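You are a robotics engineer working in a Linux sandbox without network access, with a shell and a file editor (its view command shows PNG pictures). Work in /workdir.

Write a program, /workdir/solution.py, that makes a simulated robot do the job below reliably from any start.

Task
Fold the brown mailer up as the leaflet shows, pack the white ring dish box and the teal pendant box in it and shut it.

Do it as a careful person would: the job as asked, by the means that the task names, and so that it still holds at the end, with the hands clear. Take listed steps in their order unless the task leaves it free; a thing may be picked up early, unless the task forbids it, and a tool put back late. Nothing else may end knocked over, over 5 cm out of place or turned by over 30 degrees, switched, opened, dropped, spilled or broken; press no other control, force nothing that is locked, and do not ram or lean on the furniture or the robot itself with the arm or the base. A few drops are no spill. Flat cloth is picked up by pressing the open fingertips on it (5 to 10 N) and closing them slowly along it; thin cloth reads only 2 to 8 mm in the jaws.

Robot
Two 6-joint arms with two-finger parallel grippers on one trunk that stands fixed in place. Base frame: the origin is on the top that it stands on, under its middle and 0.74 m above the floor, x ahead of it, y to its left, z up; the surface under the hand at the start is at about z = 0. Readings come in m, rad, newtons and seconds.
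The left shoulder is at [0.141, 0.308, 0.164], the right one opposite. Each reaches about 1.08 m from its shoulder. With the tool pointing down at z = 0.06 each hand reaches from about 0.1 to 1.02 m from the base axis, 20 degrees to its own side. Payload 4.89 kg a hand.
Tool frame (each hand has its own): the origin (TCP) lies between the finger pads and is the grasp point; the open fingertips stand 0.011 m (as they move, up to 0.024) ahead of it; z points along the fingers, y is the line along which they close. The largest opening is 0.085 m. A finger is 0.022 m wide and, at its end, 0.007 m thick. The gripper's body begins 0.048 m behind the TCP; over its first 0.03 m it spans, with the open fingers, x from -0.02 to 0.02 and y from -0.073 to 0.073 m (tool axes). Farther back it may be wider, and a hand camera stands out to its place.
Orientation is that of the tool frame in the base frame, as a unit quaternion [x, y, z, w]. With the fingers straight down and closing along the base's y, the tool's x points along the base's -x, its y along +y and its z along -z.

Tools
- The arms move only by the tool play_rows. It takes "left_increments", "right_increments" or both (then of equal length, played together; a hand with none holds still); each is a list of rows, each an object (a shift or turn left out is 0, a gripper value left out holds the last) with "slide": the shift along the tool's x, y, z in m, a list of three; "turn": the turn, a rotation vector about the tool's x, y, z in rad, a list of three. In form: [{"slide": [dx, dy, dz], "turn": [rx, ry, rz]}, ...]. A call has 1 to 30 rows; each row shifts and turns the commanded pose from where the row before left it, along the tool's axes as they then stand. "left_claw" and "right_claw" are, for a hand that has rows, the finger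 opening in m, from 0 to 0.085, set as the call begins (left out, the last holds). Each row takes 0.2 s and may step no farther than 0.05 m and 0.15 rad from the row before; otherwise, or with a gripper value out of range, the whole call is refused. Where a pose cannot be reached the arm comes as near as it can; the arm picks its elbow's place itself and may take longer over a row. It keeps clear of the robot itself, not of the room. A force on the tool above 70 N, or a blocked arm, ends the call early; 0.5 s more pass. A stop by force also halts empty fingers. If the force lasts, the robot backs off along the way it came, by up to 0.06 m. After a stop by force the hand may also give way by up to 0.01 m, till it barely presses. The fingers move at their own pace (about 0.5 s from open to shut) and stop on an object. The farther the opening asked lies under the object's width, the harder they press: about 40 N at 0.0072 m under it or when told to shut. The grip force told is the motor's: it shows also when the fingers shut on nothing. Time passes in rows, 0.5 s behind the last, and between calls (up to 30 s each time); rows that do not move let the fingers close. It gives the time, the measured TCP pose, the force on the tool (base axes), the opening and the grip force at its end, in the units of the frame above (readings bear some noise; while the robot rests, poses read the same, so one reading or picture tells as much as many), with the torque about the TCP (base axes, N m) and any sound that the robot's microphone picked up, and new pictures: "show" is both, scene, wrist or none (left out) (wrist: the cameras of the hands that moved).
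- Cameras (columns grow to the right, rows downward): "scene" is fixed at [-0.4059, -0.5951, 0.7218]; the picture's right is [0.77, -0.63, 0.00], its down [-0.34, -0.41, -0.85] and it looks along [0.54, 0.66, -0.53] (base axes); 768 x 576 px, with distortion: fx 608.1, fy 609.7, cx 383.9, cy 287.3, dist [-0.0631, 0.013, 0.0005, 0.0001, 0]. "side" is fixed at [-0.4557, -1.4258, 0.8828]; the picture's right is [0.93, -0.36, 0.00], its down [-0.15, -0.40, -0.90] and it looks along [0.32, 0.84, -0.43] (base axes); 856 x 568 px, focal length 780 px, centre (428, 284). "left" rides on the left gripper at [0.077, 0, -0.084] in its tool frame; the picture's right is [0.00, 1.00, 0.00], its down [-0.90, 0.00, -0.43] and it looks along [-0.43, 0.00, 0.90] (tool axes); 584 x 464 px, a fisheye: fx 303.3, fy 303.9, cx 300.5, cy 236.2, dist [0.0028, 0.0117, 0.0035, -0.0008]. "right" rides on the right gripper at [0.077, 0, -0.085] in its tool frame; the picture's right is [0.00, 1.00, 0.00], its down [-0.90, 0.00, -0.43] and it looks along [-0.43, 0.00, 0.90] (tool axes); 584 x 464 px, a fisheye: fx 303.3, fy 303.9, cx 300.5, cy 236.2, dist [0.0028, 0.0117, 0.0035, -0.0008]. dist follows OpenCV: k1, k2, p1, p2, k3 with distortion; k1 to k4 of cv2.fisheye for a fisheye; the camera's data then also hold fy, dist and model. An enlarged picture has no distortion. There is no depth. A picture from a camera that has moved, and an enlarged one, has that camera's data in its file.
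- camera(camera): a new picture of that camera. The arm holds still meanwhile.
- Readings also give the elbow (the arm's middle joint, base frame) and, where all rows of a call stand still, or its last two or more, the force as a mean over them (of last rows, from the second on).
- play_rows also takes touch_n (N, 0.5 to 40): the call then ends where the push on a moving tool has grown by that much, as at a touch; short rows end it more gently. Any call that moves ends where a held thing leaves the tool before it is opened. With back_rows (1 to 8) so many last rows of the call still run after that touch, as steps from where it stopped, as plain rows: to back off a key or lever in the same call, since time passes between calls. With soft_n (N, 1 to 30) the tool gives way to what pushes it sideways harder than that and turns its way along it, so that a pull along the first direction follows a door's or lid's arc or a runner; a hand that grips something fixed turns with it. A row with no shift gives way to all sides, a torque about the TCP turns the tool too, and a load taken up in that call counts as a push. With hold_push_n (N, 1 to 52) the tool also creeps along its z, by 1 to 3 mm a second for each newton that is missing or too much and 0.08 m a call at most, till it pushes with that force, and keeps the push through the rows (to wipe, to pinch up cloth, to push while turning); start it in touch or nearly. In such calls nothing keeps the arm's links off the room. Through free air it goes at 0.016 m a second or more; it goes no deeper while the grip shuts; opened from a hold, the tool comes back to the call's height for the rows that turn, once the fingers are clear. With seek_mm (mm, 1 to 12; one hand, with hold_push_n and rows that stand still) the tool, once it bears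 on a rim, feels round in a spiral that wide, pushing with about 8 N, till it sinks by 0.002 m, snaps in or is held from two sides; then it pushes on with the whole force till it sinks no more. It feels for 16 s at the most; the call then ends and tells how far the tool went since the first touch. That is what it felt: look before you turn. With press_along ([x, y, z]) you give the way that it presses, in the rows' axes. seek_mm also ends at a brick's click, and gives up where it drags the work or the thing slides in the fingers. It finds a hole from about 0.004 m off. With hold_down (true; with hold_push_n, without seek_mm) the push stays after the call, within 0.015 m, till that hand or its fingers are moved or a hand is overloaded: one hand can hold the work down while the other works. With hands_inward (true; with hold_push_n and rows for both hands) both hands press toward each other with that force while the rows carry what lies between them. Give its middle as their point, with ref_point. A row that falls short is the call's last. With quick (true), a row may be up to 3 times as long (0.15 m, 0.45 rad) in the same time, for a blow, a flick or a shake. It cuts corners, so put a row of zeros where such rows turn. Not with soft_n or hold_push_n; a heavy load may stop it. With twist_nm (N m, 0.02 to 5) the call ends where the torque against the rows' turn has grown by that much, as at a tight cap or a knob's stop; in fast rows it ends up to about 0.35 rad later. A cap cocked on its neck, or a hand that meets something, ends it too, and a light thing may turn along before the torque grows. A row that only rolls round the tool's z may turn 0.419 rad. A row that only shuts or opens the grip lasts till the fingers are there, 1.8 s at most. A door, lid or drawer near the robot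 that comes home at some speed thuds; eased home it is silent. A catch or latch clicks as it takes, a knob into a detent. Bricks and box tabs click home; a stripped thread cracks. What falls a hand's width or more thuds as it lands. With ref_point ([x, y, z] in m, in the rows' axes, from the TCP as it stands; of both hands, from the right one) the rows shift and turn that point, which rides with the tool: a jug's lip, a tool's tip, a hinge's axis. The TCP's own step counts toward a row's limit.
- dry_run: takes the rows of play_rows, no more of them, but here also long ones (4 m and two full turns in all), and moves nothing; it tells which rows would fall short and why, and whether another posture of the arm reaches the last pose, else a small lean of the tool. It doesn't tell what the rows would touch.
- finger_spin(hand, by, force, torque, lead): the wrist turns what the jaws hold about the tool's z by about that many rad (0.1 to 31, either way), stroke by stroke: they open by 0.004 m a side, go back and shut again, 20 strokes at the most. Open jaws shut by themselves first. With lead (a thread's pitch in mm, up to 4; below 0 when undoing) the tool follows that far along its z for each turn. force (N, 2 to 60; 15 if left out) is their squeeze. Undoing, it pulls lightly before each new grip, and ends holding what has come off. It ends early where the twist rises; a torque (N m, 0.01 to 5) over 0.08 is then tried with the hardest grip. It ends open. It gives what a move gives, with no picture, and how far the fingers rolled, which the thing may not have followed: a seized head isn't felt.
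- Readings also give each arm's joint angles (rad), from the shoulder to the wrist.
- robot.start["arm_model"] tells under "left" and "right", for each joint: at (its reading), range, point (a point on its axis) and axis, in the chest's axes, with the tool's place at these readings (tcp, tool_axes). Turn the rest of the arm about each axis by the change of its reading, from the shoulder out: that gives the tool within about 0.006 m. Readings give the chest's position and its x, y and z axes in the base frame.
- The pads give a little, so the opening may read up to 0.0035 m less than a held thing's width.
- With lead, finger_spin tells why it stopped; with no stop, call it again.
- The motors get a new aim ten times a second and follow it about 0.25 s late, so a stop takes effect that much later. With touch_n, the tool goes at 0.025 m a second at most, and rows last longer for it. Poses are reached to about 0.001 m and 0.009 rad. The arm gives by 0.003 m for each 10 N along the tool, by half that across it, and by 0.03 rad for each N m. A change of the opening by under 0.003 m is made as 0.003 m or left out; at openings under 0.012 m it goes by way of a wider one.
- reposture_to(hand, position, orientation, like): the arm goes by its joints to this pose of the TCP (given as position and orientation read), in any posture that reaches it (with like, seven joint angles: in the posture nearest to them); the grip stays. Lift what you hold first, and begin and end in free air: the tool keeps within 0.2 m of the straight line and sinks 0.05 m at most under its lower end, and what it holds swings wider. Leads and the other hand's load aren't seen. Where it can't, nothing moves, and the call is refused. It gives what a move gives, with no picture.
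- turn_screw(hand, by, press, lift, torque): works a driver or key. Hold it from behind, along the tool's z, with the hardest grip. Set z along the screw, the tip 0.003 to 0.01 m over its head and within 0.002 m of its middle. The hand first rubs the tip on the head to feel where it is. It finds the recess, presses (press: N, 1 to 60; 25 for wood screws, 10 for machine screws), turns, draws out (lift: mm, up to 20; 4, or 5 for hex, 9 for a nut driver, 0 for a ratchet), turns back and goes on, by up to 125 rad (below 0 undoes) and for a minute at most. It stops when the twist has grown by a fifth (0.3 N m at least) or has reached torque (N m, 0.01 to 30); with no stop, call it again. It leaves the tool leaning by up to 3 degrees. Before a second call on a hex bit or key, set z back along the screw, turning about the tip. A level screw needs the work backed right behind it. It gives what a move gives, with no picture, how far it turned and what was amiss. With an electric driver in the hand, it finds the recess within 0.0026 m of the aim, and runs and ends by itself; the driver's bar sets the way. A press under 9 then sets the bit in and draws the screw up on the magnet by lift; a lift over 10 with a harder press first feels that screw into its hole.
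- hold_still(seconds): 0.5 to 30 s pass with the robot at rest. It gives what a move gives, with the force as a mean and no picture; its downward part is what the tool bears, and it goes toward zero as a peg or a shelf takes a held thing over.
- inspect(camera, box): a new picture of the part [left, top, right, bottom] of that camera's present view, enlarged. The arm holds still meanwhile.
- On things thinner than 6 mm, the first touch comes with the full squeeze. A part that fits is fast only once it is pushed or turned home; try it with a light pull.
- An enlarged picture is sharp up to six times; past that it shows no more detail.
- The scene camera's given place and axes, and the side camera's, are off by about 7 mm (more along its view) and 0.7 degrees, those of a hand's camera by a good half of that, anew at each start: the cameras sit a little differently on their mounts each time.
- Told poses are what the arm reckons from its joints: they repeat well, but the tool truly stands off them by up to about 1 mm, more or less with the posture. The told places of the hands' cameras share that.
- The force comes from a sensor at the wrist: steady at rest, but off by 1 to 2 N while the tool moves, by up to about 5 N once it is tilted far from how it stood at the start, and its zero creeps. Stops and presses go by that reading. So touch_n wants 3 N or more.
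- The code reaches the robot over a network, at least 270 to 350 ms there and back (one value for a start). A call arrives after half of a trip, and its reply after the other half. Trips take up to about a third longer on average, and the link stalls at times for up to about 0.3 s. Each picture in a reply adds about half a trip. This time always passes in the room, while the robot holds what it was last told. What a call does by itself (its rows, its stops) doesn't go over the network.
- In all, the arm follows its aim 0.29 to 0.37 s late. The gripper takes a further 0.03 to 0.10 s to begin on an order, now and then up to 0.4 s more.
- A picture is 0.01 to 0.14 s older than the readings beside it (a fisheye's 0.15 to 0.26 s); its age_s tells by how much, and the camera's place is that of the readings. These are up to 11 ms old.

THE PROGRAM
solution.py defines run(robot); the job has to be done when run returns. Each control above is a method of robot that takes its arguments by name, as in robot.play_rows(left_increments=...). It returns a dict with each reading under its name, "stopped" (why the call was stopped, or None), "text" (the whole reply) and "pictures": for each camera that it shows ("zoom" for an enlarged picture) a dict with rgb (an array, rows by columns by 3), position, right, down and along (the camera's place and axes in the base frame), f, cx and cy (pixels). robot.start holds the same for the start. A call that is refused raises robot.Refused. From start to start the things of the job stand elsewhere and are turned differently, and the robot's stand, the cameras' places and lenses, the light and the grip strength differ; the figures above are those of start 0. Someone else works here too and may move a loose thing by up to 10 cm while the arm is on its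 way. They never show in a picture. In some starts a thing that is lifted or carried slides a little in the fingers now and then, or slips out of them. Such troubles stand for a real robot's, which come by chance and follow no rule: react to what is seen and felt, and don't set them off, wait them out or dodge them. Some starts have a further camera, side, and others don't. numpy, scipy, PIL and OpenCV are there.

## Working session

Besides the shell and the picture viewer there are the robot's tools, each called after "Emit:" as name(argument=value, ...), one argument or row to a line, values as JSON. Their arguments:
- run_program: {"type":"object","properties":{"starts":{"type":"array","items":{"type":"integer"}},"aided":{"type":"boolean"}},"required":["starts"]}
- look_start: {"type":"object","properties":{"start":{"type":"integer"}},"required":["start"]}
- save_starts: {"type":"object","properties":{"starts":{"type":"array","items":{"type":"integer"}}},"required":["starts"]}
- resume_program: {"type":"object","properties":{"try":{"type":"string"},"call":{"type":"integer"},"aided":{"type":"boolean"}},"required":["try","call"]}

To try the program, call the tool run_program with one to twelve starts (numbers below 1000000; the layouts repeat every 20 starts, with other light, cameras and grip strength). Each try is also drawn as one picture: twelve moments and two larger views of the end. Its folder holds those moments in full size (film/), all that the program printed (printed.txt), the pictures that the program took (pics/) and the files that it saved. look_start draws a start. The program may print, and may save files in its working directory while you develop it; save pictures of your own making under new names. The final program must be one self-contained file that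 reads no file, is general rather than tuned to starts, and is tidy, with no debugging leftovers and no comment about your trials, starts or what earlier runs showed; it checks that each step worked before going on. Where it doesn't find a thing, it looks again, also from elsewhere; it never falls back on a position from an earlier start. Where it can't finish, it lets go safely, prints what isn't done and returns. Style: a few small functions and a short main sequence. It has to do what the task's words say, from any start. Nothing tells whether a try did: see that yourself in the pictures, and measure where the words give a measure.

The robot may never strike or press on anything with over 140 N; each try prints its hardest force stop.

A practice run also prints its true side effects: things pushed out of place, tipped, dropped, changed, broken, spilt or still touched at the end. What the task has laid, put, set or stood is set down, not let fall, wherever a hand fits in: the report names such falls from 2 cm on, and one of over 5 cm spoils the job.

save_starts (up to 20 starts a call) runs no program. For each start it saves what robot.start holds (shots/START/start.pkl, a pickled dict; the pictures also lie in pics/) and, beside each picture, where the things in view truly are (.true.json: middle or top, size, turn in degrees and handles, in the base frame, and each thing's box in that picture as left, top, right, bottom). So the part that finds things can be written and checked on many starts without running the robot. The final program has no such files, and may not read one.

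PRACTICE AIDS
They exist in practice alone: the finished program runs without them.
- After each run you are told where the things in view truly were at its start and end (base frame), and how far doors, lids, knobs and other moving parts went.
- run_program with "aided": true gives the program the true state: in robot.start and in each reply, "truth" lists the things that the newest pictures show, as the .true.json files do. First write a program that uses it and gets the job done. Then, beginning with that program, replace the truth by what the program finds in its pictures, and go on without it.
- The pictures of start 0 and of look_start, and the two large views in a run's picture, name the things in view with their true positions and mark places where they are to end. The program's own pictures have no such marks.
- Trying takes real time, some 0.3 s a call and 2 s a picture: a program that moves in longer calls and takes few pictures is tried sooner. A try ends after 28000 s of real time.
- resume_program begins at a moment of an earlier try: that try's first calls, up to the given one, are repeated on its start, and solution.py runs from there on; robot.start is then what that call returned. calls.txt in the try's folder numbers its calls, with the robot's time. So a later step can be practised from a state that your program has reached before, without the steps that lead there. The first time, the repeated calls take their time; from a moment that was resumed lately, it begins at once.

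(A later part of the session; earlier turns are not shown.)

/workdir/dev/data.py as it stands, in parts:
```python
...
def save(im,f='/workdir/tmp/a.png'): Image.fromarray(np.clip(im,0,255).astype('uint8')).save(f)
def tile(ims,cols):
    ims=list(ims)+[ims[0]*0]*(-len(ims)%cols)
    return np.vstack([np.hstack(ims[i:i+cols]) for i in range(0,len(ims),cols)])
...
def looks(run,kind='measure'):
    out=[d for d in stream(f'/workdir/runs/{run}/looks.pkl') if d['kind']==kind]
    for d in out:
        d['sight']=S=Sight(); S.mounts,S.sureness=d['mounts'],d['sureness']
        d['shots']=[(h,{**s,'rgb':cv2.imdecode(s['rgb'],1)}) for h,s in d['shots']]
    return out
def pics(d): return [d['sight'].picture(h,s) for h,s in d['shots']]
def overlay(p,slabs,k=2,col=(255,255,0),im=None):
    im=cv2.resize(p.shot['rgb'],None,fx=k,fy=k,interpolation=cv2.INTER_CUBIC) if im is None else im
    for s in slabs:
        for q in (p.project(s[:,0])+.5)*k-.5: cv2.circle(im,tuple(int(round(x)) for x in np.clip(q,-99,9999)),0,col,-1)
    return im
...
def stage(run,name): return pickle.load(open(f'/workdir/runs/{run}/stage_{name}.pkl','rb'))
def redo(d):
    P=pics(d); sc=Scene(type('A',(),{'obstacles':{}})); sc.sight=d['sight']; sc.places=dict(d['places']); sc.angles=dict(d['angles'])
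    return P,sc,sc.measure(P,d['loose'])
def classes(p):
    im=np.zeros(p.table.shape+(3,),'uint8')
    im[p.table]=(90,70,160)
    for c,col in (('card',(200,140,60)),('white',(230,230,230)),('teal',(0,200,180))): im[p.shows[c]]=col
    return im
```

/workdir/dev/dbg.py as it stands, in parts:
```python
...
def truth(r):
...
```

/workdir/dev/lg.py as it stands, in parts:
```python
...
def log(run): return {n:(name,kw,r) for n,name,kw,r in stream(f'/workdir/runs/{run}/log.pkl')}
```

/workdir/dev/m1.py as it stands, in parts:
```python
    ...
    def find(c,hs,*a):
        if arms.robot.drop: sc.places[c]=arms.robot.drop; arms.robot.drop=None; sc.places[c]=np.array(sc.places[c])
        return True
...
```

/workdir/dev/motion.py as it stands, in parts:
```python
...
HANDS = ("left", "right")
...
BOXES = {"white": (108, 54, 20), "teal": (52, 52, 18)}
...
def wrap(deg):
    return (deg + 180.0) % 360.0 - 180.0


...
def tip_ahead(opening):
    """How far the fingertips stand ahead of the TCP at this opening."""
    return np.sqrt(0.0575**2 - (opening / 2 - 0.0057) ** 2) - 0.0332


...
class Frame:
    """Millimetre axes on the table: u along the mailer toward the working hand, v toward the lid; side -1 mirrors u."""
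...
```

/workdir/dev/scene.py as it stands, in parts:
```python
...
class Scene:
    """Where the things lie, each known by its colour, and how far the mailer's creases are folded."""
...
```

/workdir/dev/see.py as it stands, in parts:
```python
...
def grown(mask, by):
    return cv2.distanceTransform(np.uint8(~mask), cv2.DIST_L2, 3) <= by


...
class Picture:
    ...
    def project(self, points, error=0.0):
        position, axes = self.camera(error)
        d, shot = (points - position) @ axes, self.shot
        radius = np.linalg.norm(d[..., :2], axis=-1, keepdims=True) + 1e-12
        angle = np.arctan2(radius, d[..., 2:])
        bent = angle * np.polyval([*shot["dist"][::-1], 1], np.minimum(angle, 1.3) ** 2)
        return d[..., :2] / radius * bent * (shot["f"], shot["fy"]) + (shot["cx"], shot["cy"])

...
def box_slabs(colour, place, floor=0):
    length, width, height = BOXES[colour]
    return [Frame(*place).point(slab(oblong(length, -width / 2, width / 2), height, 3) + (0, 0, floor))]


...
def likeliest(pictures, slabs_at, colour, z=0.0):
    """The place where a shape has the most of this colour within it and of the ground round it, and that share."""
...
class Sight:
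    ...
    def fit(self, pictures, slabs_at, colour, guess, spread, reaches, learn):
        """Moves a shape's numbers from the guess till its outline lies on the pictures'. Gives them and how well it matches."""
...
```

```bash
cd /workdir && for s in 61 62 63 64 66 67 68 69 71 72 73 74; do echo "--- $s"; grep -E "roll_side:(1140|1141|1145) " runs/046_start$s/notes.txt | head -6| cut -c1-200 | sed 's/stopped:stopped in row/S/; s/the held thing left the tool.*//; s/roll_side://; s/ t=[0-9.]*//' | grep -v ":1145"; done
```

```text
--- 61
#170 1140 L[0,-5,-8]w9.1 r[-3,-2,37]w0.0 M=(0.216,-0.117,0.002,-88.0,0) liw=111.3 lwt=68.8
#171 1141 L[-6,7,34]w9.7 r[-3,-2,36]w0.0 F=86.2 M=(0.216,-0.117,0.001,-88.0,0) liw=98.4 lwt=82.0 heard:click, click
#174 1145 L[0,0,-1]w0.0 r[-3,-2,37]w0.0 liw=90.6 lwt=88.7
#211 1140 l[0,-2,12]w9.7 R[1,2,-1]w16.7 M=(0.215,0.115,0.004,-90.0,2) riw=88.1 rwt=80.3
#212 1141 l[-1,-4,13]w9.7 R[-3,-6,37]w16.7 M=(0.215,0.116,0.002,-90.0,0) riw=91.5 rwt=77.1
#215 1145 l[0,-2,11]w9.7 R[-1,0,0]w0.0 
--- 62
#144 1140 L[0,4,-5]w9.4 r[-3,-3,38]w0.0 liw=110.5 lwt=69.6
#145 1141 L[-4,10,28]w9.7 r[-3,-3,37]w0.0 M=(0.213,-0.117,0.002,-90.0,0) liw=99.1 lwt=81.3 heard:click, click
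#148 1145 L[0,0,0]w0.0 r[-3,-3,39]w0.0 liw=86.6 lwt=92.7
#185 1140 l[0,-3,8]w9.7 R[-1,1,-1]w9.4 M=(0.216,0.116,0.003,-90.0,1) riw=109.7 rwt=70.4
#186 1141 l[0,-2,9]w9.7 R[-5,-7,36]w9.7 M=(0.216,0.117,0.002,-90.0,0) riw=99.1 rwt=81.3 heard:click, click
#189 1145 l[0,-2,9]w9.7 R[-1,0,1]w0.0 riw=88.3 rwt=91.1
--- 63
#155 1140 L[0,2,-4]w9.2 r[-2,-1,35]w0.0 M=(0.213,-0.119,0.002,-89.0,0) lfe=89.8 liw=110.5 lwt=69.6
#156 1141 L[-4,14,38]w9.7 r[-2,-1,34]w0.0 M=(0.213,-0.12,0.001,-89.0,0) liw=98.8 lwt=81.6 heard:click, click
#159 1145 L[0,0,0]w0.0 r[-1,-1,34]w0.0 liw=90.1 lwt=89.2
#192 1140 l[0,1,9]w9.7 R[1,-3,-2]w9.2 M=(0.216,0.116,0.003,-90.0,1) riw=110.1 rwt=69.9
#193 1141 l[1,1,10]w9.7 R[-4,-13,37]w9.7 M=(0.216,0.117,0.002,-90.0,0) riw=99.9 rwt=80.4 heard:click, click
#196 1145 l[0,-1,9]w9.7 R[0,0,0]w0.0 riw=86.4 rwt=93.0
--- 64
#175 1140 L[0,-3,-6]w9.1 r[-2,-1,38]w0.0 M=(0.215,-0.119,0.002,-89.0,0) liw=110.1 lwt=70.0
#176 1141 L[-4,6,32]w9.5 r[-1,-1,37]w0.0 B=86.6 F=86.8 liw=98.6 lwt=81.8 heard:click, click
#179 1145 L[0,0,0]w0.0 r[-2,-1,37]w0.0 liw=88.6 lwt=90.8
#218 1140 l[-1,-2,7]w9.5 R[0,1,-2]w9.5 M=(0.215,0.116,0.003,-90.0,1) riw=104.9 rwt=75.3
#219 1141 l[-1,-2,8]w9.5 R[-4,-6,32]w9.5 M=(0.215,0.116,0.002,-90.0,0) riw=98.1 rwt=82.3 heard:click, click
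#222 1145 l[0,-1,6]w9.5 R[0,0,0]w0.0 riw=86.8 rwt=92.5
--- 66
#154 1140 L[0,-2,-8]w9.1 r[1,-3,39]w0.0 M=(0.211,-0.118,0.002,-89.0,1) liw=111.4 lwt=68.6
#155 1141 L[-6,10,40]w9.1 r[1,-3,38]w0.0 M=(0.211,-0.118,0.001,-89.0,0)
#158 1145 L[0,0,0]w0.0 r[1,-3,38]w0.0 M=(0.211,-0.117,0.002,-89.0,0) liw=109.3
#190 1140 l[-1,4,13]w9.1 R[0,-5,-2]w9.1 M=(0.216,0.117,0.003,-90.0,1) riw=109.6 rwt=70.5
#191 1141 l[-1,2,12]w9.1 R[-4,-15,36]w9.7 M=(0.216,0.117,0.002,-90.0,0) riw=100.3 rwt=80.1 heard:click, click
#194 1145 l[-2,-2,10]w9.1 R[1,1,1]w0.0 M=(0.216,0.116,0.002,-90.0,0) riw=86.3 rwt=93.0
--- 67
#156 1140 l[-1,0,37]w0.0 R[-1,-3,-6]w9.2 riw=109.1 rwt=71.0
#157 1141 l[-1,0,37]w0.0 R[-6,-11,38]w9.7 M=(0.212,0.117,0.001,-91.0,0) riw=99.2 rwt=81.2 heard:click, click
#160 1145 l[-1,1,36]w0.0 R[0,0,0]w0.0 riw=89.9 rwt=89.5
#197 1140 L[1,-1,-2]w9.2 r[0,2,8]w9.7 M=(0.216,-0.117,0.003,-90.0,1) liw=109.2 lwt=70.9
#198 1141 L[-6,9,37]w9.7 r[-1,2,8]w9.7 M=(0.216,-0.118,0.002,-90.0,0) liw=98.8 lwt=81.6 heard:click, click
#201 1145 L[0,0,0]w0.0 r[0,1,8]w9.7 liw=87.9 lwt=91.5
--- 68
#165 1140 l[2,1,36]w0.0 R[1,2,-7]w9.2 riw=110.2 rwt=69.9
#166 1141 l[1,0,36]w0.0 R[-4,-8,30]w9.7 F=86.7 riw=97.9 rwt=82.5 heard:click, click
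#169 1145 l[2,0,36]w0.0 R[1,0,0]w0.0 riw=89.8 rwt=89.6
#206 1140 L[0,-3,-3]w9.2 r[-1,2,10]w9.7 M=(0.213,-0.115,0.003,-90.0,1) liw=109.8 lwt=70.3
#207 1141 L[-6,8,38]w9.7 r[1,2,7]w9.7 M=(0.214,-0.116,0.002,-90.0,0) liw=98.7 lwt=81.7 heard:click, click
#210 1145 L[0,0,-1]w0.0 r[1,1,8]w9.7 liw=89.5 lwt=89.8
--- 69
#171 1140 L[0,3,-5]w9.2 r[-2,-1,38]w0.0 M=(0.213,-0.117,0.002,-89.0,0) liw=109.6 lwt=70.5
#172 1141 L[-5,11,30]w9.5 r[-2,-2,37]w0.0 liw=97.4 lwt=83.0 heard:click, click
#175 1145 L[0,0,0]w0.0 r[-2,-1,37]w0.0 liw=91.6 lwt=87.8
#208 1140 l[0,-4,12]w9.5 R[1,7,-2]w17.5 M=(0.215,0.114,0.004,-90.0,2) riw=84.8 rwt=82.5
#209 1141 l[1,-6,10]w9.5 R[-3,-4,34]w17.5 M=(0.215,0.114,0.002,-90.0,0)
#212 1145 l[2,-2,10]w9.5 R[0,0,-1]w0.0 rfe=91.1 riw=50.8 row=50.2
--- 71
#153 1140 L[1,-1,-7]w9.2 r[-2,-2,38]w0.0 liw=109.1 lwt=71.1
#154 1141 L[-7,7,38]w9.6 r[-2,-2,37]w0.0 M=(0.213,-0.118,0.001,-89.0,0) liw=101.1 lwt=79.3
#157 1145 L[0,0,-1]w0.0 r[-2,-2,38]w0.0 B=87.9 liw=90.8 lwt=88.5
#189 1140 l[0,4,12]w9.6 R[0,-6,-3]w9.2 M=(0.216,0.116,0.003,-90.0,1) riw=109.7 rwt=70.4
#190 1141 l[0,3,12]w9.6 R[-6,-18,40]w9.2 M=(0.216,0.117,0.002,-90.0,0)
#193 1145 l[0,3,12]w9.6 R[0,-1,-1]w0.0 riw=86.4 rwt=92.9 heard:click, click
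--- 72
#158 1140 L[0,-2,-6]w9.4 r[2,-1,32]w0.0 M=(0.214,-0.118,0.002,-89.0,0) liw=109.2 lwt=70.8
#159 1141 L[-2,6,24]w9.7 r[2,0,32]w0.0 F=87.0 liw=98.0 lwt=82.4 heard:click, click
#162 1145 L[0,0,0]w0.0 r[2,-1,32]w0.0 liw=89.3 lwt=90.1
#199 1140 l[1,-2,10]w9.7 R[-1,4,-2]w18.0 M=(0.216,0.115,0.004,-90.0,2) riw=80.9 rwt=85.2
#200 1141 l[1,-5,9]w9.7 R[-3,-5,29]w18.7 M=(0.217,0.115,0.002,-90.0,0) riw=83.0
#203 1145 l[2,-2,10]w9.7 R[-1,0,0]w0.0 riw=50.4 row=50.2
--- 73
#157 1140 l[-2,3,35]w0.0 R[2,-4,-5]w9.2 M=(0.214,0.12,0.002,-90.0,0) riw=110.5 rwt=69.5
#158 1141 l[-1,2,34]w0.0 R[-2,-11,25]w9.2 riw=98.3 rwt=82.0 heard:click, click
#161 1145 l[-1,3,34]w0.0 R[1,0,-1]w0.0 riw=86.6 rwt=92.7
#192 1140 L[0,0,-4]w10.0 r[2,1,13]w9.5 M=(0.218,-0.115,0.003,-90.0,1) liw=110.7 lwt=69.1
#193 1141 L[-3,10,32]w9.5 r[1,1,13]w9.5 M=(0.218,-0.115,0.002,-90.0,0) liw=98.5 lwt=81.9 heard:click, click
#196 1145 L[0,0,0]w0.0 r[2,0,14]w9.5 liw=87.2 lwt=92.1
--- 74
#174 1140 L[0,6,-5]w9.3 r[-1,-3,38]w0.0 liw=110.1 lwt=70.0
#175 1141 L[-5,15,38]w9.6 r[-1,-4,37]w0.0 M=(0.216,-0.116,0.001,-89.0,0) liw=99.4 lwt=81.0 heard:click, click
#178 1145 L[0,0,0]w0.0 r[-2,-3,37]w0.0 B=88.0 liw=86.5 lwt=92.8
#209 1140 l[0,-1,10]w9.6 R[-1,0,-2]w9.3 M=(0.215,0.117,0.003,-90.0,1) riw=109.4 rwt=70.7
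#210 1141 l[0,-1,8]w9.6 R[-6,-8,35]w9.6 M=(0.215,0.118,0.002,-90.0,0) riw=98.5 rwt=81.9 heard:click, click
#213 1145 l[-2,0,13]w9.6 R[-1,0,0]w0.0 riw=88.7 rwt=90.7
```

```bash
cd /workdir/dev && cat lg.py; cat > q4.py <<'E'
from data import *
run=sys.argv[1]; a,b=int(sys.argv[2]),int(sys.argv[3]); s=sys.argv[4]
L=log(run); T={}
for k in sorted(L):
    r=L[k][2]; t=truth(r); T.update(t)
    if a<=k<=b and 'left_position' in r:
        M=T['M']; f=Frame(M[0],M[1],M[3])
        out=[]
        for h in HANDS:
            R=Rot.from_quat(r[h+'_orientation']).as_matrix(); w=r[h+'_grip_width']
            tip=(np.array(r[h+'_position'])+R[:,2]*tip_ahead(w)-f.origin)@f.axes*1000
            if h[0]==s or len(sys.argv)>5: out.append(f"{h[0]} tip{np.round(tip,1).tolist()} F{np.round(r[h+'_contact_force']).astype(int).tolist()} w{1000*w:.1f} g{r[h+'_gripper_force']:.0f}")
        print(k,*out,' '.join(f"{n}={t.get(s+n)}" for n in ('ow','wt','iw','fe','be')),'F',t.get('F'),'B',t.get('B'),M[4],r.get('heard') or '')
E
export OMP_NUM_THREADS=1; python3 q4.py 046_start66 150 164 l; echo; python3 q4.py 046_start71 186 194 r;  echo; python3 q4.py 046_start62 141 149 l
```

```text
import pickle
def stream(f):
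    with open(f,'rb') as fh:
        while True:
            try: yield pickle.load(fh)
            except EOFError: return
def log(run): return {n:(name,kw,r) for n,name,kw,r in stream(f'/workdir/runs/{run}/log.pkl')}
150 l tip[-72.0, -5.7, 28.8] F[0, 0, 2] w40.1 g1 ow=89.2 wt=91.4 iw=49.7 fe=91.6 be=91.1 F 84.0 B 84.0 0 
151 l tip[-75.2, -5.5, 26.9] F[0, -1, 1] w31.2 g0 ow=89.5 wt=92.7 iw=57.4 fe=89.4 be=89.4 F 84.4 B 84.4 0 
152 l tip[-76.0, -5.8, 26.4] F[0, -1, 2] w31.2 g0 ow=89.4 wt=93.1 iw=57.9 fe=89.4 be=89.4 F 84.4 B 84.4 0 
153 l tip[-80.1, -5.6, 25.4] F[-1, -2, 0] w22.4 g1 ow=89.0 wt=94.1 iw=67.9 fe=89.3 be=89.3 F 84.7 B 84.8 0 
154 l tip[-85.6, -6.2, 30.2] F[0, -2, -8] w9.1 g44 ow=90.0 wt=68.6 iw=111.4 fe=89.5 be=89.5 F 84.4 B 84.6 1 
155 l tip[-85.8, -6.0, 28.1] F[-6, 10, 40] w9.1 g44 ow=90.3 wt=69.0 iw=111.0 fe=89.9 be=89.9 F 84.4 B 84.6 0 
156 l tip[-86.1, -6.0, 28.2] F[0, -1, 2] w9.1 g44 ow=90.0 wt=69.1 iw=111.0 fe=89.5 be=89.5 F 84.4 B 84.6 0 
157 l tip[-86.5, -6.6, 78.2] F[0, 0, 0] w30.0 g0 ow=89.8 wt=69.4 iw=109.4 fe=89.5 be=89.5 F 84.4 B 84.6 0 
158 l tip[-83.6, -5.9, 74.2] F[0, 0, 0] w0.0 g35 ow=89.8 wt=69.4 iw=109.3 fe=89.5 be=89.5 F 84.1 B 84.5 0 
159 l tip[-164.8, 60.3, 214.6] F[-1, -1, 0] w0.0 g35 ow=None wt=None iw=109.3 fe=89.5 be=None F 84.1 B 84.5 0 
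161 l tip[-85.8, -5.7, 35.8] F[0, 0, 0] w34.8 g0 ow=89.8 wt=69.4 iw=109.3 fe=89.5 be=89.5 F 84.1 B 84.5 0 
162 l tip[-86.9, -4.7, 35.9] F[0, 0, 0] w34.8 g0 ow=89.8 wt=69.4 iw=109.1 fe=89.5 be=89.5 F 84.1 B 84.5 0 
163 l tip[-85.3, -5.4, 34.8] F[0, 0, 0] w9.1 g44 ow=90.0 wt=69.2 iw=110.9 fe=89.5 be=89.5 F 84.1 B 84.5 0 
164 l tip[-85.3, -6.0, 34.5] F[-2, -2, 12] w9.1 g44 ow=90.0 wt=69.3 iw=110.7 fe=89.5 be=89.5 F 84.1 B 84.5 1 

186 r tip[74.7, -6.7, 26.5] F[0, 1, 1] w30.4 g0 ow=90.4 wt=99.4 iw=49.9 fe=90.2 be=90.2 F 88.4 B None 0 
187 r tip[78.5, -6.2, 26.0] F[0, -1, 0] w22.4 g1 ow=89.0 wt=92.6 iw=68.3 fe=89.4 be=89.4 F None B None 0 
188 r tip[78.7, -6.3, 26.1] F[0, -1, 0] w22.4 g2 ow=89.2 wt=93.2 iw=67.4 fe=89.4 be=89.4 F None B None 0 
189 r tip[84.3, -6.6, 31.9] F[0, -6, -3] w9.2 g43 ow=90.0 wt=70.4 iw=109.7 fe=89.5 be=89.5 F None B None 1 
190 r tip[85.1, -6.2, 28.8] F[-6, -18, 40] w9.2 g43 ow=90.4 wt=71.3 iw=108.8 fe=89.9 be=89.9 F None B None 0 
191 r tip[85.3, -6.1, 28.8] F[0, -3, 0] w9.2 g43 ow=90.2 wt=71.9 iw=108.3 fe=89.7 be=89.7 F None B None 0 
192 r tip[83.8, -6.6, 78.6] F[0, -1, -1] w30.0 g0 ow=89.7 wt=76.4 iw=102.8 fe=89.5 be=89.5 F None B None 0 
193 r tip[81.6, -6.8, 75.0] F[0, -1, -1] w0.0 g34 ow=89.6 wt=92.9 iw=86.4 fe=89.4 be=89.4 F None B None 0 click, click
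194 r tip[162.2, 58.9, 215.1] F[0, 0, -1] w0.0 g33 ow=None wt=None iw=86.4 fe=None be=None F 88.9 B 88.8 0 

141 l tip[-74.2, -7.6, 26.4] F[0, 1, 1] w30.8 g1 ow=89.7 wt=95.4 iw=54.0 fe=89.5 be=90.1 F 85.1 B 85.3 0 
142 l tip[-74.1, -7.1, 26.0] F[-2, 1, 2] w30.8 g2 ow=89.6 wt=95.7 iw=53.7 fe=89.4 be=89.9 F 85.2 B 85.3 0 
143 l tip[-78.5, -7.0, 26.0] F[0, -1, 0] w22.2 g4 ow=89.8 wt=96.3 iw=64.1 fe=89.5 be=89.5 F 85.4 B 85.4 0 
144 l tip[-84.5, -6.8, 30.8] F[0, 4, -5] w9.4 g22 ow=90.0 wt=69.6 iw=110.5 fe=89.5 be=89.5 F 84.7 B 85.3 0 
145 l tip[-84.5, -7.1, 24.7] F[-4, 10, 28] w9.7 g23 ow=90.4 wt=81.3 iw=99.1 fe=90.0 be=90.0 F 86.4 B 86.4 0 click, click
146 l tip[-84.8, -7.1, 24.4] F[0, 1, 1] w9.7 g22 ow=90.1 wt=81.4 iw=99.0 fe=89.7 be=89.7 F 87.0 B 87.0 0 
147 l tip[-83.8, -8.4, 78.2] F[0, 0, 0] w30.4 g0 ow=89.6 wt=81.5 iw=97.7 fe=89.4 be=89.4 F 87.5 B 87.5 0 
148 l tip[-81.8, -7.6, 74.7] F[0, 0, 0] w0.0 g24 ow=89.5 wt=92.7 iw=86.6 fe=89.4 be=89.4 F 88.0 B 87.9 0 
149 l tip[-163.9, 57.2, 214.8] F[-1, 0, 0] w0.0 g23 ow=None wt=None iw=86.7 fe=89.4 be=None F 88.0 B 88.0 0 
```

```bash
cd /workdir/dev && export OMP_NUM_THREADS=1; python3 q4.py 046_start61 206 214 r; echo; python3 q4.py 046_start69 203 211 r;  echo; python3 q4.py 046_start72 196 202 r; echo; python3 q4.py 046_start64 214 220 r; echo;  python3 q4.py 046_start62 181 187 r
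```

```text
207 r tip[206.5, -6.2, 52.7] F[0, 0, -1] w40.1 g0 ow=39.3 wt=13.2 iw=3.1 fe=None be=None F 88.4 B 88.3 0 
208 r tip[70.1, -7.0, 29.4] F[-1, 0, 3] w40.5 g1 ow=90.4 wt=99.3 iw=36.8 fe=91.7 be=91.7 F 88.5 B None 0 
209 r tip[74.3, -6.9, 27.0] F[0, 0, 3] w31.2 g1 ow=90.4 wt=99.3 iw=48.5 fe=91.3 be=91.3 F 88.5 B None 0 
210 r tip[79.0, -7.2, 26.4] F[0, 2, 1] w22.8 g3 ow=90.0 wt=98.8 iw=60.6 fe=89.5 be=89.5 F None B None 0 
211 r tip[80.8, -7.2, 33.3] F[1, 2, -1] w16.7 g24 ow=89.0 wt=80.3 iw=88.1 fe=89.4 be=89.4 F None B None 2 
212 r tip[81.6, -6.7, 28.3] F[-3, -6, 37] w16.7 g23 ow=90.1 wt=77.1 iw=91.5 fe=89.6 be=89.6 F None B None 0 
213 r tip[81.6, -7.2, 28.3] F[2, -4, 2] w16.0 g22 ow=89.8 wt=76.0 iw=93.7 fe=89.6 be=89.6 F None B None 0 
214 r tip[82.8, -7.4, 79.0] F[-1, -1, 0] w30.4 g0 ow=51.5 wt=56.4 iw=51.7 fe=88.8 be=88.7 F None B None 0 

203 r tip[69.1, -6.9, 28.9] F[-1, 0, 2] w40.5 g1 ow=90.2 wt=99.1 iw=38.0 fe=91.1 be=91.6 F 88.4 B None 0 
204 r tip[73.7, -6.9, 26.6] F[-1, 1, 1] w31.2 g1 ow=90.4 wt=99.3 iw=49.1 fe=90.9 be=91.1 F 88.4 B None 0 
205 r tip[74.1, -6.1, 26.6] F[-1, 2, 0] w30.7 g1 ow=90.3 wt=99.1 iw=49.8 fe=90.5 be=90.7 F 88.4 B None 0 
206 r tip[78.9, -5.5, 26.0] F[0, 1, 0] w22.7 g2 ow=89.5 wt=98.6 iw=61.5 fe=89.4 be=89.4 F None B None 0 
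207 r tip[78.5, -6.2, 26.0] F[0, 3, 0] w22.5 g2 ow=89.5 wt=98.5 iw=61.6 fe=89.4 be=89.4 F None B None 0 
208 r tip[80.8, -6.2, 32.9] F[1, 7, -2] w17.5 g21 ow=89.0 wt=82.5 iw=84.8 fe=89.4 be=89.4 F None B None 2 
209 r tip[81.1, -5.7, 27.5] F[-3, -4, 34] w17.5 g21 ow=89.3 wt=81.1 iw=86.5 fe=89.4 be=89.4 F None B None 0 
210 r tip[81.2, -5.6, 28.0] F[0, -1, 2] w16.8 g19 ow=89.0 wt=79.3 iw=89.6 fe=89.4 be=89.4 F None B None 0 
211 r tip[83.8, -6.1, 78.2] F[0, 0, -1] w29.5 g0 ow=56.9 wt=58.7 iw=48.7 fe=88.8 be=88.8 F None B None 0 

196 r tip[70.1, -5.9, 29.4] F[-2, 0, 2] w40.3 g1 ow=90.3 wt=99.3 iw=36.9 fe=90.7 be=92.2 F 88.4 B None 0 
197 r tip[74.4, -5.5, 27.0] F[0, 0, 2] w31.3 g2 ow=90.4 wt=99.3 iw=48.3 fe=90.5 be=91.8 F 88.4 B None 0 
198 r tip[78.2, -5.5, 26.5] F[0, 2, 1] w22.3 g3 ow=90.1 wt=99.0 iw=60.1 fe=89.7 be=90.4 F None B None 0 
199 r tip[80.6, -5.2, 33.4] F[-1, 4, -2] w18.0 g20 ow=88.9 wt=85.2 iw=80.9 fe=89.4 be=89.4 F None B None 2 
200 r tip[81.0, -5.8, 25.0] F[-3, -5, 29] w18.7 g21 ow=89.3 wt=83.4 iw=83.0 fe=89.4 be=89.4 F None B None 0 
201 r tip[82.1, -5.3, 25.4] F[-2, -3, 2] w17.6 g19 ow=89.1 wt=80.5 iw=87.7 fe=89.4 be=89.4 F None B None 0 
202 r tip[83.3, -6.3, 78.5] F[-1, -1, -1] w30.2 g0 ow=56.7 wt=58.2 iw=47.9 fe=88.7 be=88.7 F None B None 0 

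214 r tip[73.6, -5.6, 26.5] F[0, 1, 2] w31.5 g0 ow=90.3 wt=99.0 iw=49.9 fe=89.8 be=91.5 F 88.4 B None 0 
215 r tip[74.8, -6.0, 25.9] F[-1, 2, 1] w31.5 g1 ow=90.3 wt=99.2 iw=50.9 fe=89.8 be=91.1 F 88.4 B None 0 
216 r tip[78.9, -6.1, 26.2] F[0, 0, 1] w22.4 g1 ow=89.1 wt=98.3 iw=62.4 fe=89.4 be=89.4 F None B None 0 
217 r tip[78.7, -6.1, 26.3] F[0, 1, 1] w22.4 g2 ow=89.1 wt=98.3 iw=62.4 fe=89.4 be=89.4 F None B None 0 
218 r tip[84.6, -5.9, 31.9] F[0, 1, -2] w9.5 g29 ow=89.8 wt=75.3 iw=104.9 fe=89.5 be=89.5 F None B None 1 
219 r tip[84.4, -5.7, 25.7] F[-4, -6, 32] w9.5 g29 ow=90.0 wt=82.3 iw=98.1 fe=89.6 be=89.6 F None B None 0 click, click
220 r tip[84.4, -5.6, 25.6] F[-1, 0, 1] w9.5 g29 ow=89.8 wt=82.6 iw=97.8 fe=89.5 be=89.5 F None B None 0 

181 r tip[207.1, -6.5, 53.5] F[0, -1, 1] w40.2 g0 ow=38.6 wt=12.3 iw=3.0 fe=None be=None F 88.4 B 88.4 0 
182 r tip[72.7, -6.1, 27.4] F[0, 1, 2] w40.2 g1 ow=90.2 wt=99.0 iw=41.6 fe=90.0 be=91.9 F 88.5 B None 0 
183 r tip[76.2, -6.5, 24.8] F[-1, 2, 2] w31.6 g1 ow=90.1 wt=99.0 iw=52.8 fe=89.6 be=91.2 F 88.5 B None 0 
184 r tip[79.0, -6.1, 24.8] F[-1, 5, 0] w22.2 g4 ow=89.1 wt=98.1 iw=62.8 fe=89.4 be=89.4 F None B None 0 
185 r tip[84.8, -6.0, 30.7] F[-1, 1, -1] w9.4 g28 ow=89.9 wt=70.4 iw=109.7 fe=89.5 be=89.5 F None B None 1 
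186 r tip[84.9, -5.9, 25.7] F[-5, -7, 36] w9.7 g28 ow=90.3 wt=81.3 iw=99.1 fe=89.8 be=89.8 F None B None 0 click, click
187 r tip[85.1, -5.8, 25.4] F[-1, -1, 5] w9.7 g28 ow=90.0 wt=82.0 iw=98.5 fe=89.5 be=89.5 F None B None 0 
```

```bash
cd /workdir && grep -B3 -A1 -E "match teal" runs/046_start71/notes.txt | cut -c1-200 | sed -n 12,50p; ls runs/046_start71/pics | wc -l; ls runs/046_start71/pics | tail -50 | grep png | tr '\n' ' '
```

```text
#243 cam M=(0.222,-0.003,0.002,-89.0,0)
   match teal 0.62
   FIND pick_up:768 teal True [ 0.343 -0.402  2.602] (0.34, -0.403, 0.009, 92.0, 0)
#244 pick_up:773 t=630.3 l[-5,3,34]w85.6 R[0,-1,0]w72.4 
   match teal 0.72
#246 pick_up:778 t=632.3 l[-4,1,32]w85.6 R[0,-1,-1]w72.4 
#247 pick_up:767 t=633.7 l[-4,2,32]w85.6 R[0,-1,0]w72.4 
   match teal 0.62
   FIND pick_up:768 teal True [ 0.344 -0.402  2.155] (0.34, -0.403, 0.009, 92.0, 0)
#249 pick_up:773 t=637.2 l[-3,1,31]w85.6 R[0,-1,0]w72.4 
   match teal 0.69
#251 pick_up:778 t=639.3 l[-4,2,33]w86.0 R[1,0,-1]w72.4 
#252 pick_up:767 t=640.5 l[-4,2,32]w86.0 R[0,0,-1]w72.4 M=(0.222,-0.004,0.002,-89.0,0)
   match teal 0.61
   FIND pick_up:768 teal True [ 0.344 -0.402  2.186] (0.34, -0.403, 0.009, 92.0, 0)
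#254 pick_up:773 t=643.9 l[-4,2,32]w86.0 R[0,-1,1]w72.4 
   match teal 0.71
#256 pick_up:778 t=645.8 l[-4,2,33]w86.0 R[0,0,-1]w72.4 
#257 pick_up:767 t=647.0 l[-4,1,32]w86.0 R[0,0,0]w72.4 
   FIND pick_up:768 teal True [ 0.339 -0.402  2.206] (0.34, -0.403, 0.009, 92.0, 0)
#259 pick_up:773 t=650.4 l[-4,2,32]w86.0 R[0,-1,0]w72.4 
   match teal 0.97
#261 pick_up:776 t=653.3 l[-4,1,32]w86.0 R[0,-1,0]w52.0 teal=(0.34,-0.402,0.009,92.0,0)
124
207_right.png 213_right.png 220_right.png 233_right.png 237_right.png 244_right.png 249_left.png 256_left.png 262_right.png 264_right.png 266_right.png 277_right.png 278_right.png 282_right.png 284_right.png 287_right.png 290_right.png 292_right.png 295_right.png 297_right.png 300_right.png 302_right.png 315_right.png 316_right.png 328_right.png 
```

```bash
cd /workdir/dev && cat > q5.py <<'E'
from data import *
D=[d for d in looks('046_start71','find') if d['colour']=='teal']
ims=[]
for d in D:
    P=pics(d); T=d['T'].get('teal'); print(d['n'],T,len(P))
    if d['n'] in (243,258):
        p=P[0]; sc=Scene(type('A',(),{'obstacles':{}})); sc.sight=d['sight']; sc.places=dict(d['places'])
        g,share=likeliest(P,partial(box_slabs,'teal'),'teal',0.019); sc.find('teal',P); print(g,share,sc.places['teal'])
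        c=p.project(np.array([T[0],T[1],0.018])).astype(int)
        im=overlay(p,[s[:,::-1] for s in box_slabs('teal',sc.places['teal'])],3); cl=cv2.resize(classes(p),None,fx=3,fy=3,interpolation=0)
        crop=lambda a:a[3*c[1]-220:3*c[1]+220,3*c[0]-250:3*c[0]+250]
        ims+=[crop(im),crop(cl)]
save(tile(ims,2))
E
OMP_NUM_THREADS=1 python3 q5.py
```

```text
40 (0.198, -0.328, 0.009, 79.0, 0) 1
49 (0.34, -0.403, 0.009, 92.0, 0) 1
243 (0.34, -0.403, 0.009, 92.0, 0) 1
[ 0.344 -0.4    0.   ] 0.8077526 [ 0.343 -0.402  2.602]
248 (0.34, -0.403, 0.009, 92.0, 0) 1
253 (0.34, -0.403, 0.009, 92.0, 0) 1
258 (0.34, -0.403, 0.009, 92.0, 0) 1
[ 0.344 -0.4    0.   ] 0.8004353 [ 0.339 -0.402  2.206]
```

View /workdir/tmp/a.png

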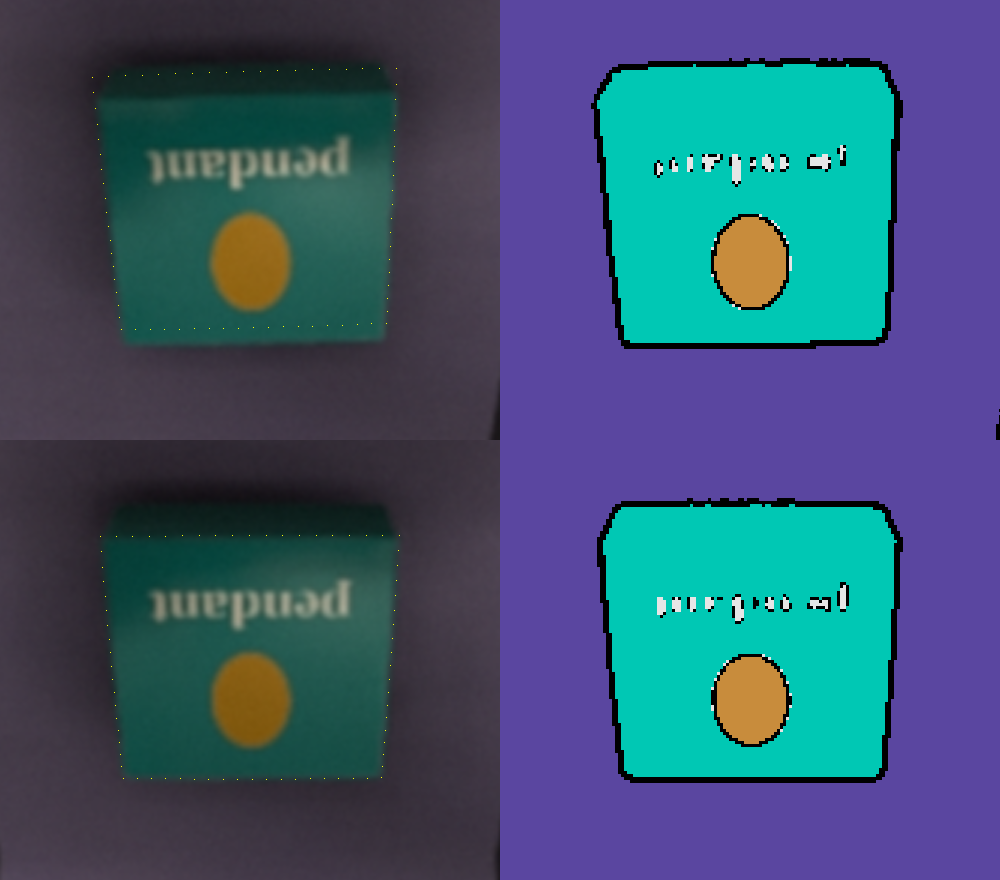

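```bash
cd /workdir/dev && cat > q5.py <<'E'
from data import *
from multiprocessing import Pool
def job(run):
    out=[]
    for d in looks(run,'find'):
        P=pics(d)
        for colour in ([d['colour']] if d['colour']!='card' else BOXES if len(P)>5 and d['n']<30 else []):
            T=d['T'].get(colour) if d['colour']!='card' else stage(run,'clear_boxes')['T'].get(colour)
            if T is None: continue
            if d['colour']=='card':
                vars(d['sight']).update(stage(run,'clear_boxes')['sight']); P=pics(d)
            f=partial(box_slabs,colour); g,share=likeliest(P,f,colour,0.019); row=[]
            for mode,reaches in ((0,(8,5,3)),(0,(16,10,6,4,3)),(1,(8,5,3)),(1,(16,10,6,4,3))):
                Q=pics(d)
                if mode:
                    for p in Q: p.rims['teal']=(p.rims['teal'][0]|grown(p.shows['teal'],2),p.rims['teal'][1])
                x,s=d['sight'].fit(Q,f,colour,g,(0.02,0.02,8),reaches,False)
                row+=[1000*np.hypot(*(x[:2]-T[:2])),abs(wrap(4*(x[2]-T[3]))/4),s]
            out.append((run,d['n'],colour,len(P),row))
    return out
if __name__=='__main__':
    R=sum(Pool(2).map(job,[os.path.basename(r) for r in sorted(glob.glob('/workdir/runs/04[56]*'))]),[])
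    for colour in BOXES:
        for many in (0,1):
            A=np.array([r[4] for r in R if r[2]==colour and (r[3]>1)==many]).reshape(-1,4,3)
            print(colour,many,len(A),'mean',A[:,:,0].mean(0).round(1),'max',A[:,:,0].max(0).round(1),'yaw',A[:,:,1].max(0).round(1),'score',A[:,:,2].min(0).round(2))
E
OMP_NUM_THREADS=1 timeout 560 python3 q5.py
```

```text
white 0 55 mean [1.9 1.9 1.9 1.9] max [30.1 30.1 30.1 30.1] yaw [1.3 1.3 1.3 1.3] score [0.84 0.84 0.84 0.84]
white 1 20 mean [1.4 1.2 1.4 1.2] max [2.7 2.6 2.7 2.6] yaw [0.7 0.7 0.7 0.7] score [0.88 0.88 0.88 0.88]
teal 0 53 mean [1.8 1.5 1.8 1.5] max [7.8 6.9 7.8 6.5] yaw [5.  0.6 5.  0.6] score [0.61 0.83 0.61 0.83]
teal 1 20 mean [1.1 1.1 1.1 1.1] max [2.1 2.1 2.1 2.1] yaw [0.6 0.7 0.6 0.7] score [0.82 0.82 0.82 0.82]
```

```bash
cd /workdir/dev && cat > q5.py <<'E'
from data import *
from multiprocessing import Pool
def job(run):
    out=[]
    for d in looks(run,'find'):
        colour=d['colour']; T=d['T'].get(colour)
        if T is None: continue
        P=pics(d); f=partial(box_slabs,colour); g,share=likeliest(P,f,colour,0.019)
        x,s=d['sight'].fit(P,f,colour,g,(0.02,0.02,8),(16,10,6,4,3),False)
        if np.hypot(*(x[:2]-T[:2]))>0.003: print(run,d['n'],d['where'],colour,x.round(3),T,round(s,2),(1000*d['sight'].mounts[HANDS.index(P[0].hand)]).round(1))
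if __name__=='__main__':
    Pool(2).map(job,[os.path.basename(r) for r in sorted(glob.glob('/workdir/runs/04[56]*'))])
E
OMP_NUM_THREADS=1 timeout 560 python3 q5.py; cat ed.py; python3 - <<'E'
import sys; sys.path.insert(0,'/workdir/dev')
from lg import *
L=log('046_start62')
for n in (144,145): print({k:v for k,v in L[n][2].items() if k not in ('truth','text') and 'joint' not in k and 'chest' not in k and 'elbow' not in k})
import collections,glob,os
C=collections.Counter()
for r in glob.glob('/workdir/runs/046*'):
    for n,(name,kw,rr) in log(os.path.basename(r)).items():
        if rr.get('heard'): C[rr['heard']]+=1
print(C)
E
```

```text
046_start68 27 pick_up:768 white [  0.102   0.161 165.705] (0.099, 0.191, 0.01, 167.0, 0) 0.96 [ 2.  -1.  -6.4 -7.5  0.5 -0.4]
045_start42 27 pick_up:764 teal [ 0.137 -0.203 -1.968] (0.137, -0.196, 0.009, 88.0, 0) 0.92 [ 2.1  5.5 -2.9 -3.8 -6.8 -2.5]
046_start64 27 pick_up:768 white [ 0.186 -0.084 41.832] (0.184, -0.086, 0.01, -138.0, 0) 0.97 [ 1.2  1.2  0.9 -1.3  7.6 -3.2]
def sub(f,*pairs):
    s=open(f'/workdir/dev/{f}.py').read()
    for a,b in zip(pairs[::2],pairs[1::2]):
        assert s.count(a)==1,(f,s.count(a),a)
        s=s.replace(a,b)
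    open(f'/workdir/dev/{f}.py','w').write(s)
def fun(f,name,text):
    """replace a whole def"""
    import ast
    s=open(f'/workdir/dev/{f}.py').read(); L=s.split('\n')
    (n,)=[n for n in ast.walk(ast.parse(s)) if isinstance(n,(ast.FunctionDef,ast.ClassDef)) and n.name==name]
    L[n.lineno-1:n.end_lineno+(0 if text else 1 if n.col_offset else 2)]=text.strip('\n').split('\n') if text else []
    open(f'/workdir/dev/{f}.py','w').write('\n'.join(L))
{'stopped': None, 't': 398.1, 'left_position': [0.2052, -0.0326, 0.0551], 'left_orientation': [-0.004, 1.0, 0.002, 0.0], 'left_contact_force': [-0.3, 3.6, -5.3], 'left_moment': [0.02, -0.15, 0.02], 'left_grip_width': 0.0094, 'left_gripper_force': 21.5, 'right_position': [0.1979, -0.1776, 0.0263], 'right_orientation': [-0.003, 1.0, 0.003, 0.004], 'right_contact_force': [-3.3, -3.2, 38.2], 'right_moment': [0.03, 0.01, 0.01], 'right_grip_width': 0.0, 'right_gripper_force': 19.7}
{'stopped': None, 't': 400.0, 'left_position': [0.2058, -0.0326, 0.049], 'left_orientation': [-0.004, 1.0, 0.003, 0.002], 'left_contact_force': [-3.8, 10.3, 28.5], 'left_moment': [0.31, -0.01, 0.0], 'left_grip_width': 0.0097, 'left_gripper_force': 22.7, 'right_position': [0.198, -0.1777, 0.0262], 'right_orientation': [-0.003, 1.0, 0.003, 0.004], 'right_contact_force': [-2.7, -3.4, 37.2], 'right_moment': [0.05, 0.06, 0.03], 'right_grip_width': 0.0, 'right_gripper_force': 19.1, 'heard': 'click, click'}
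Counter({'click, click': 20})
```

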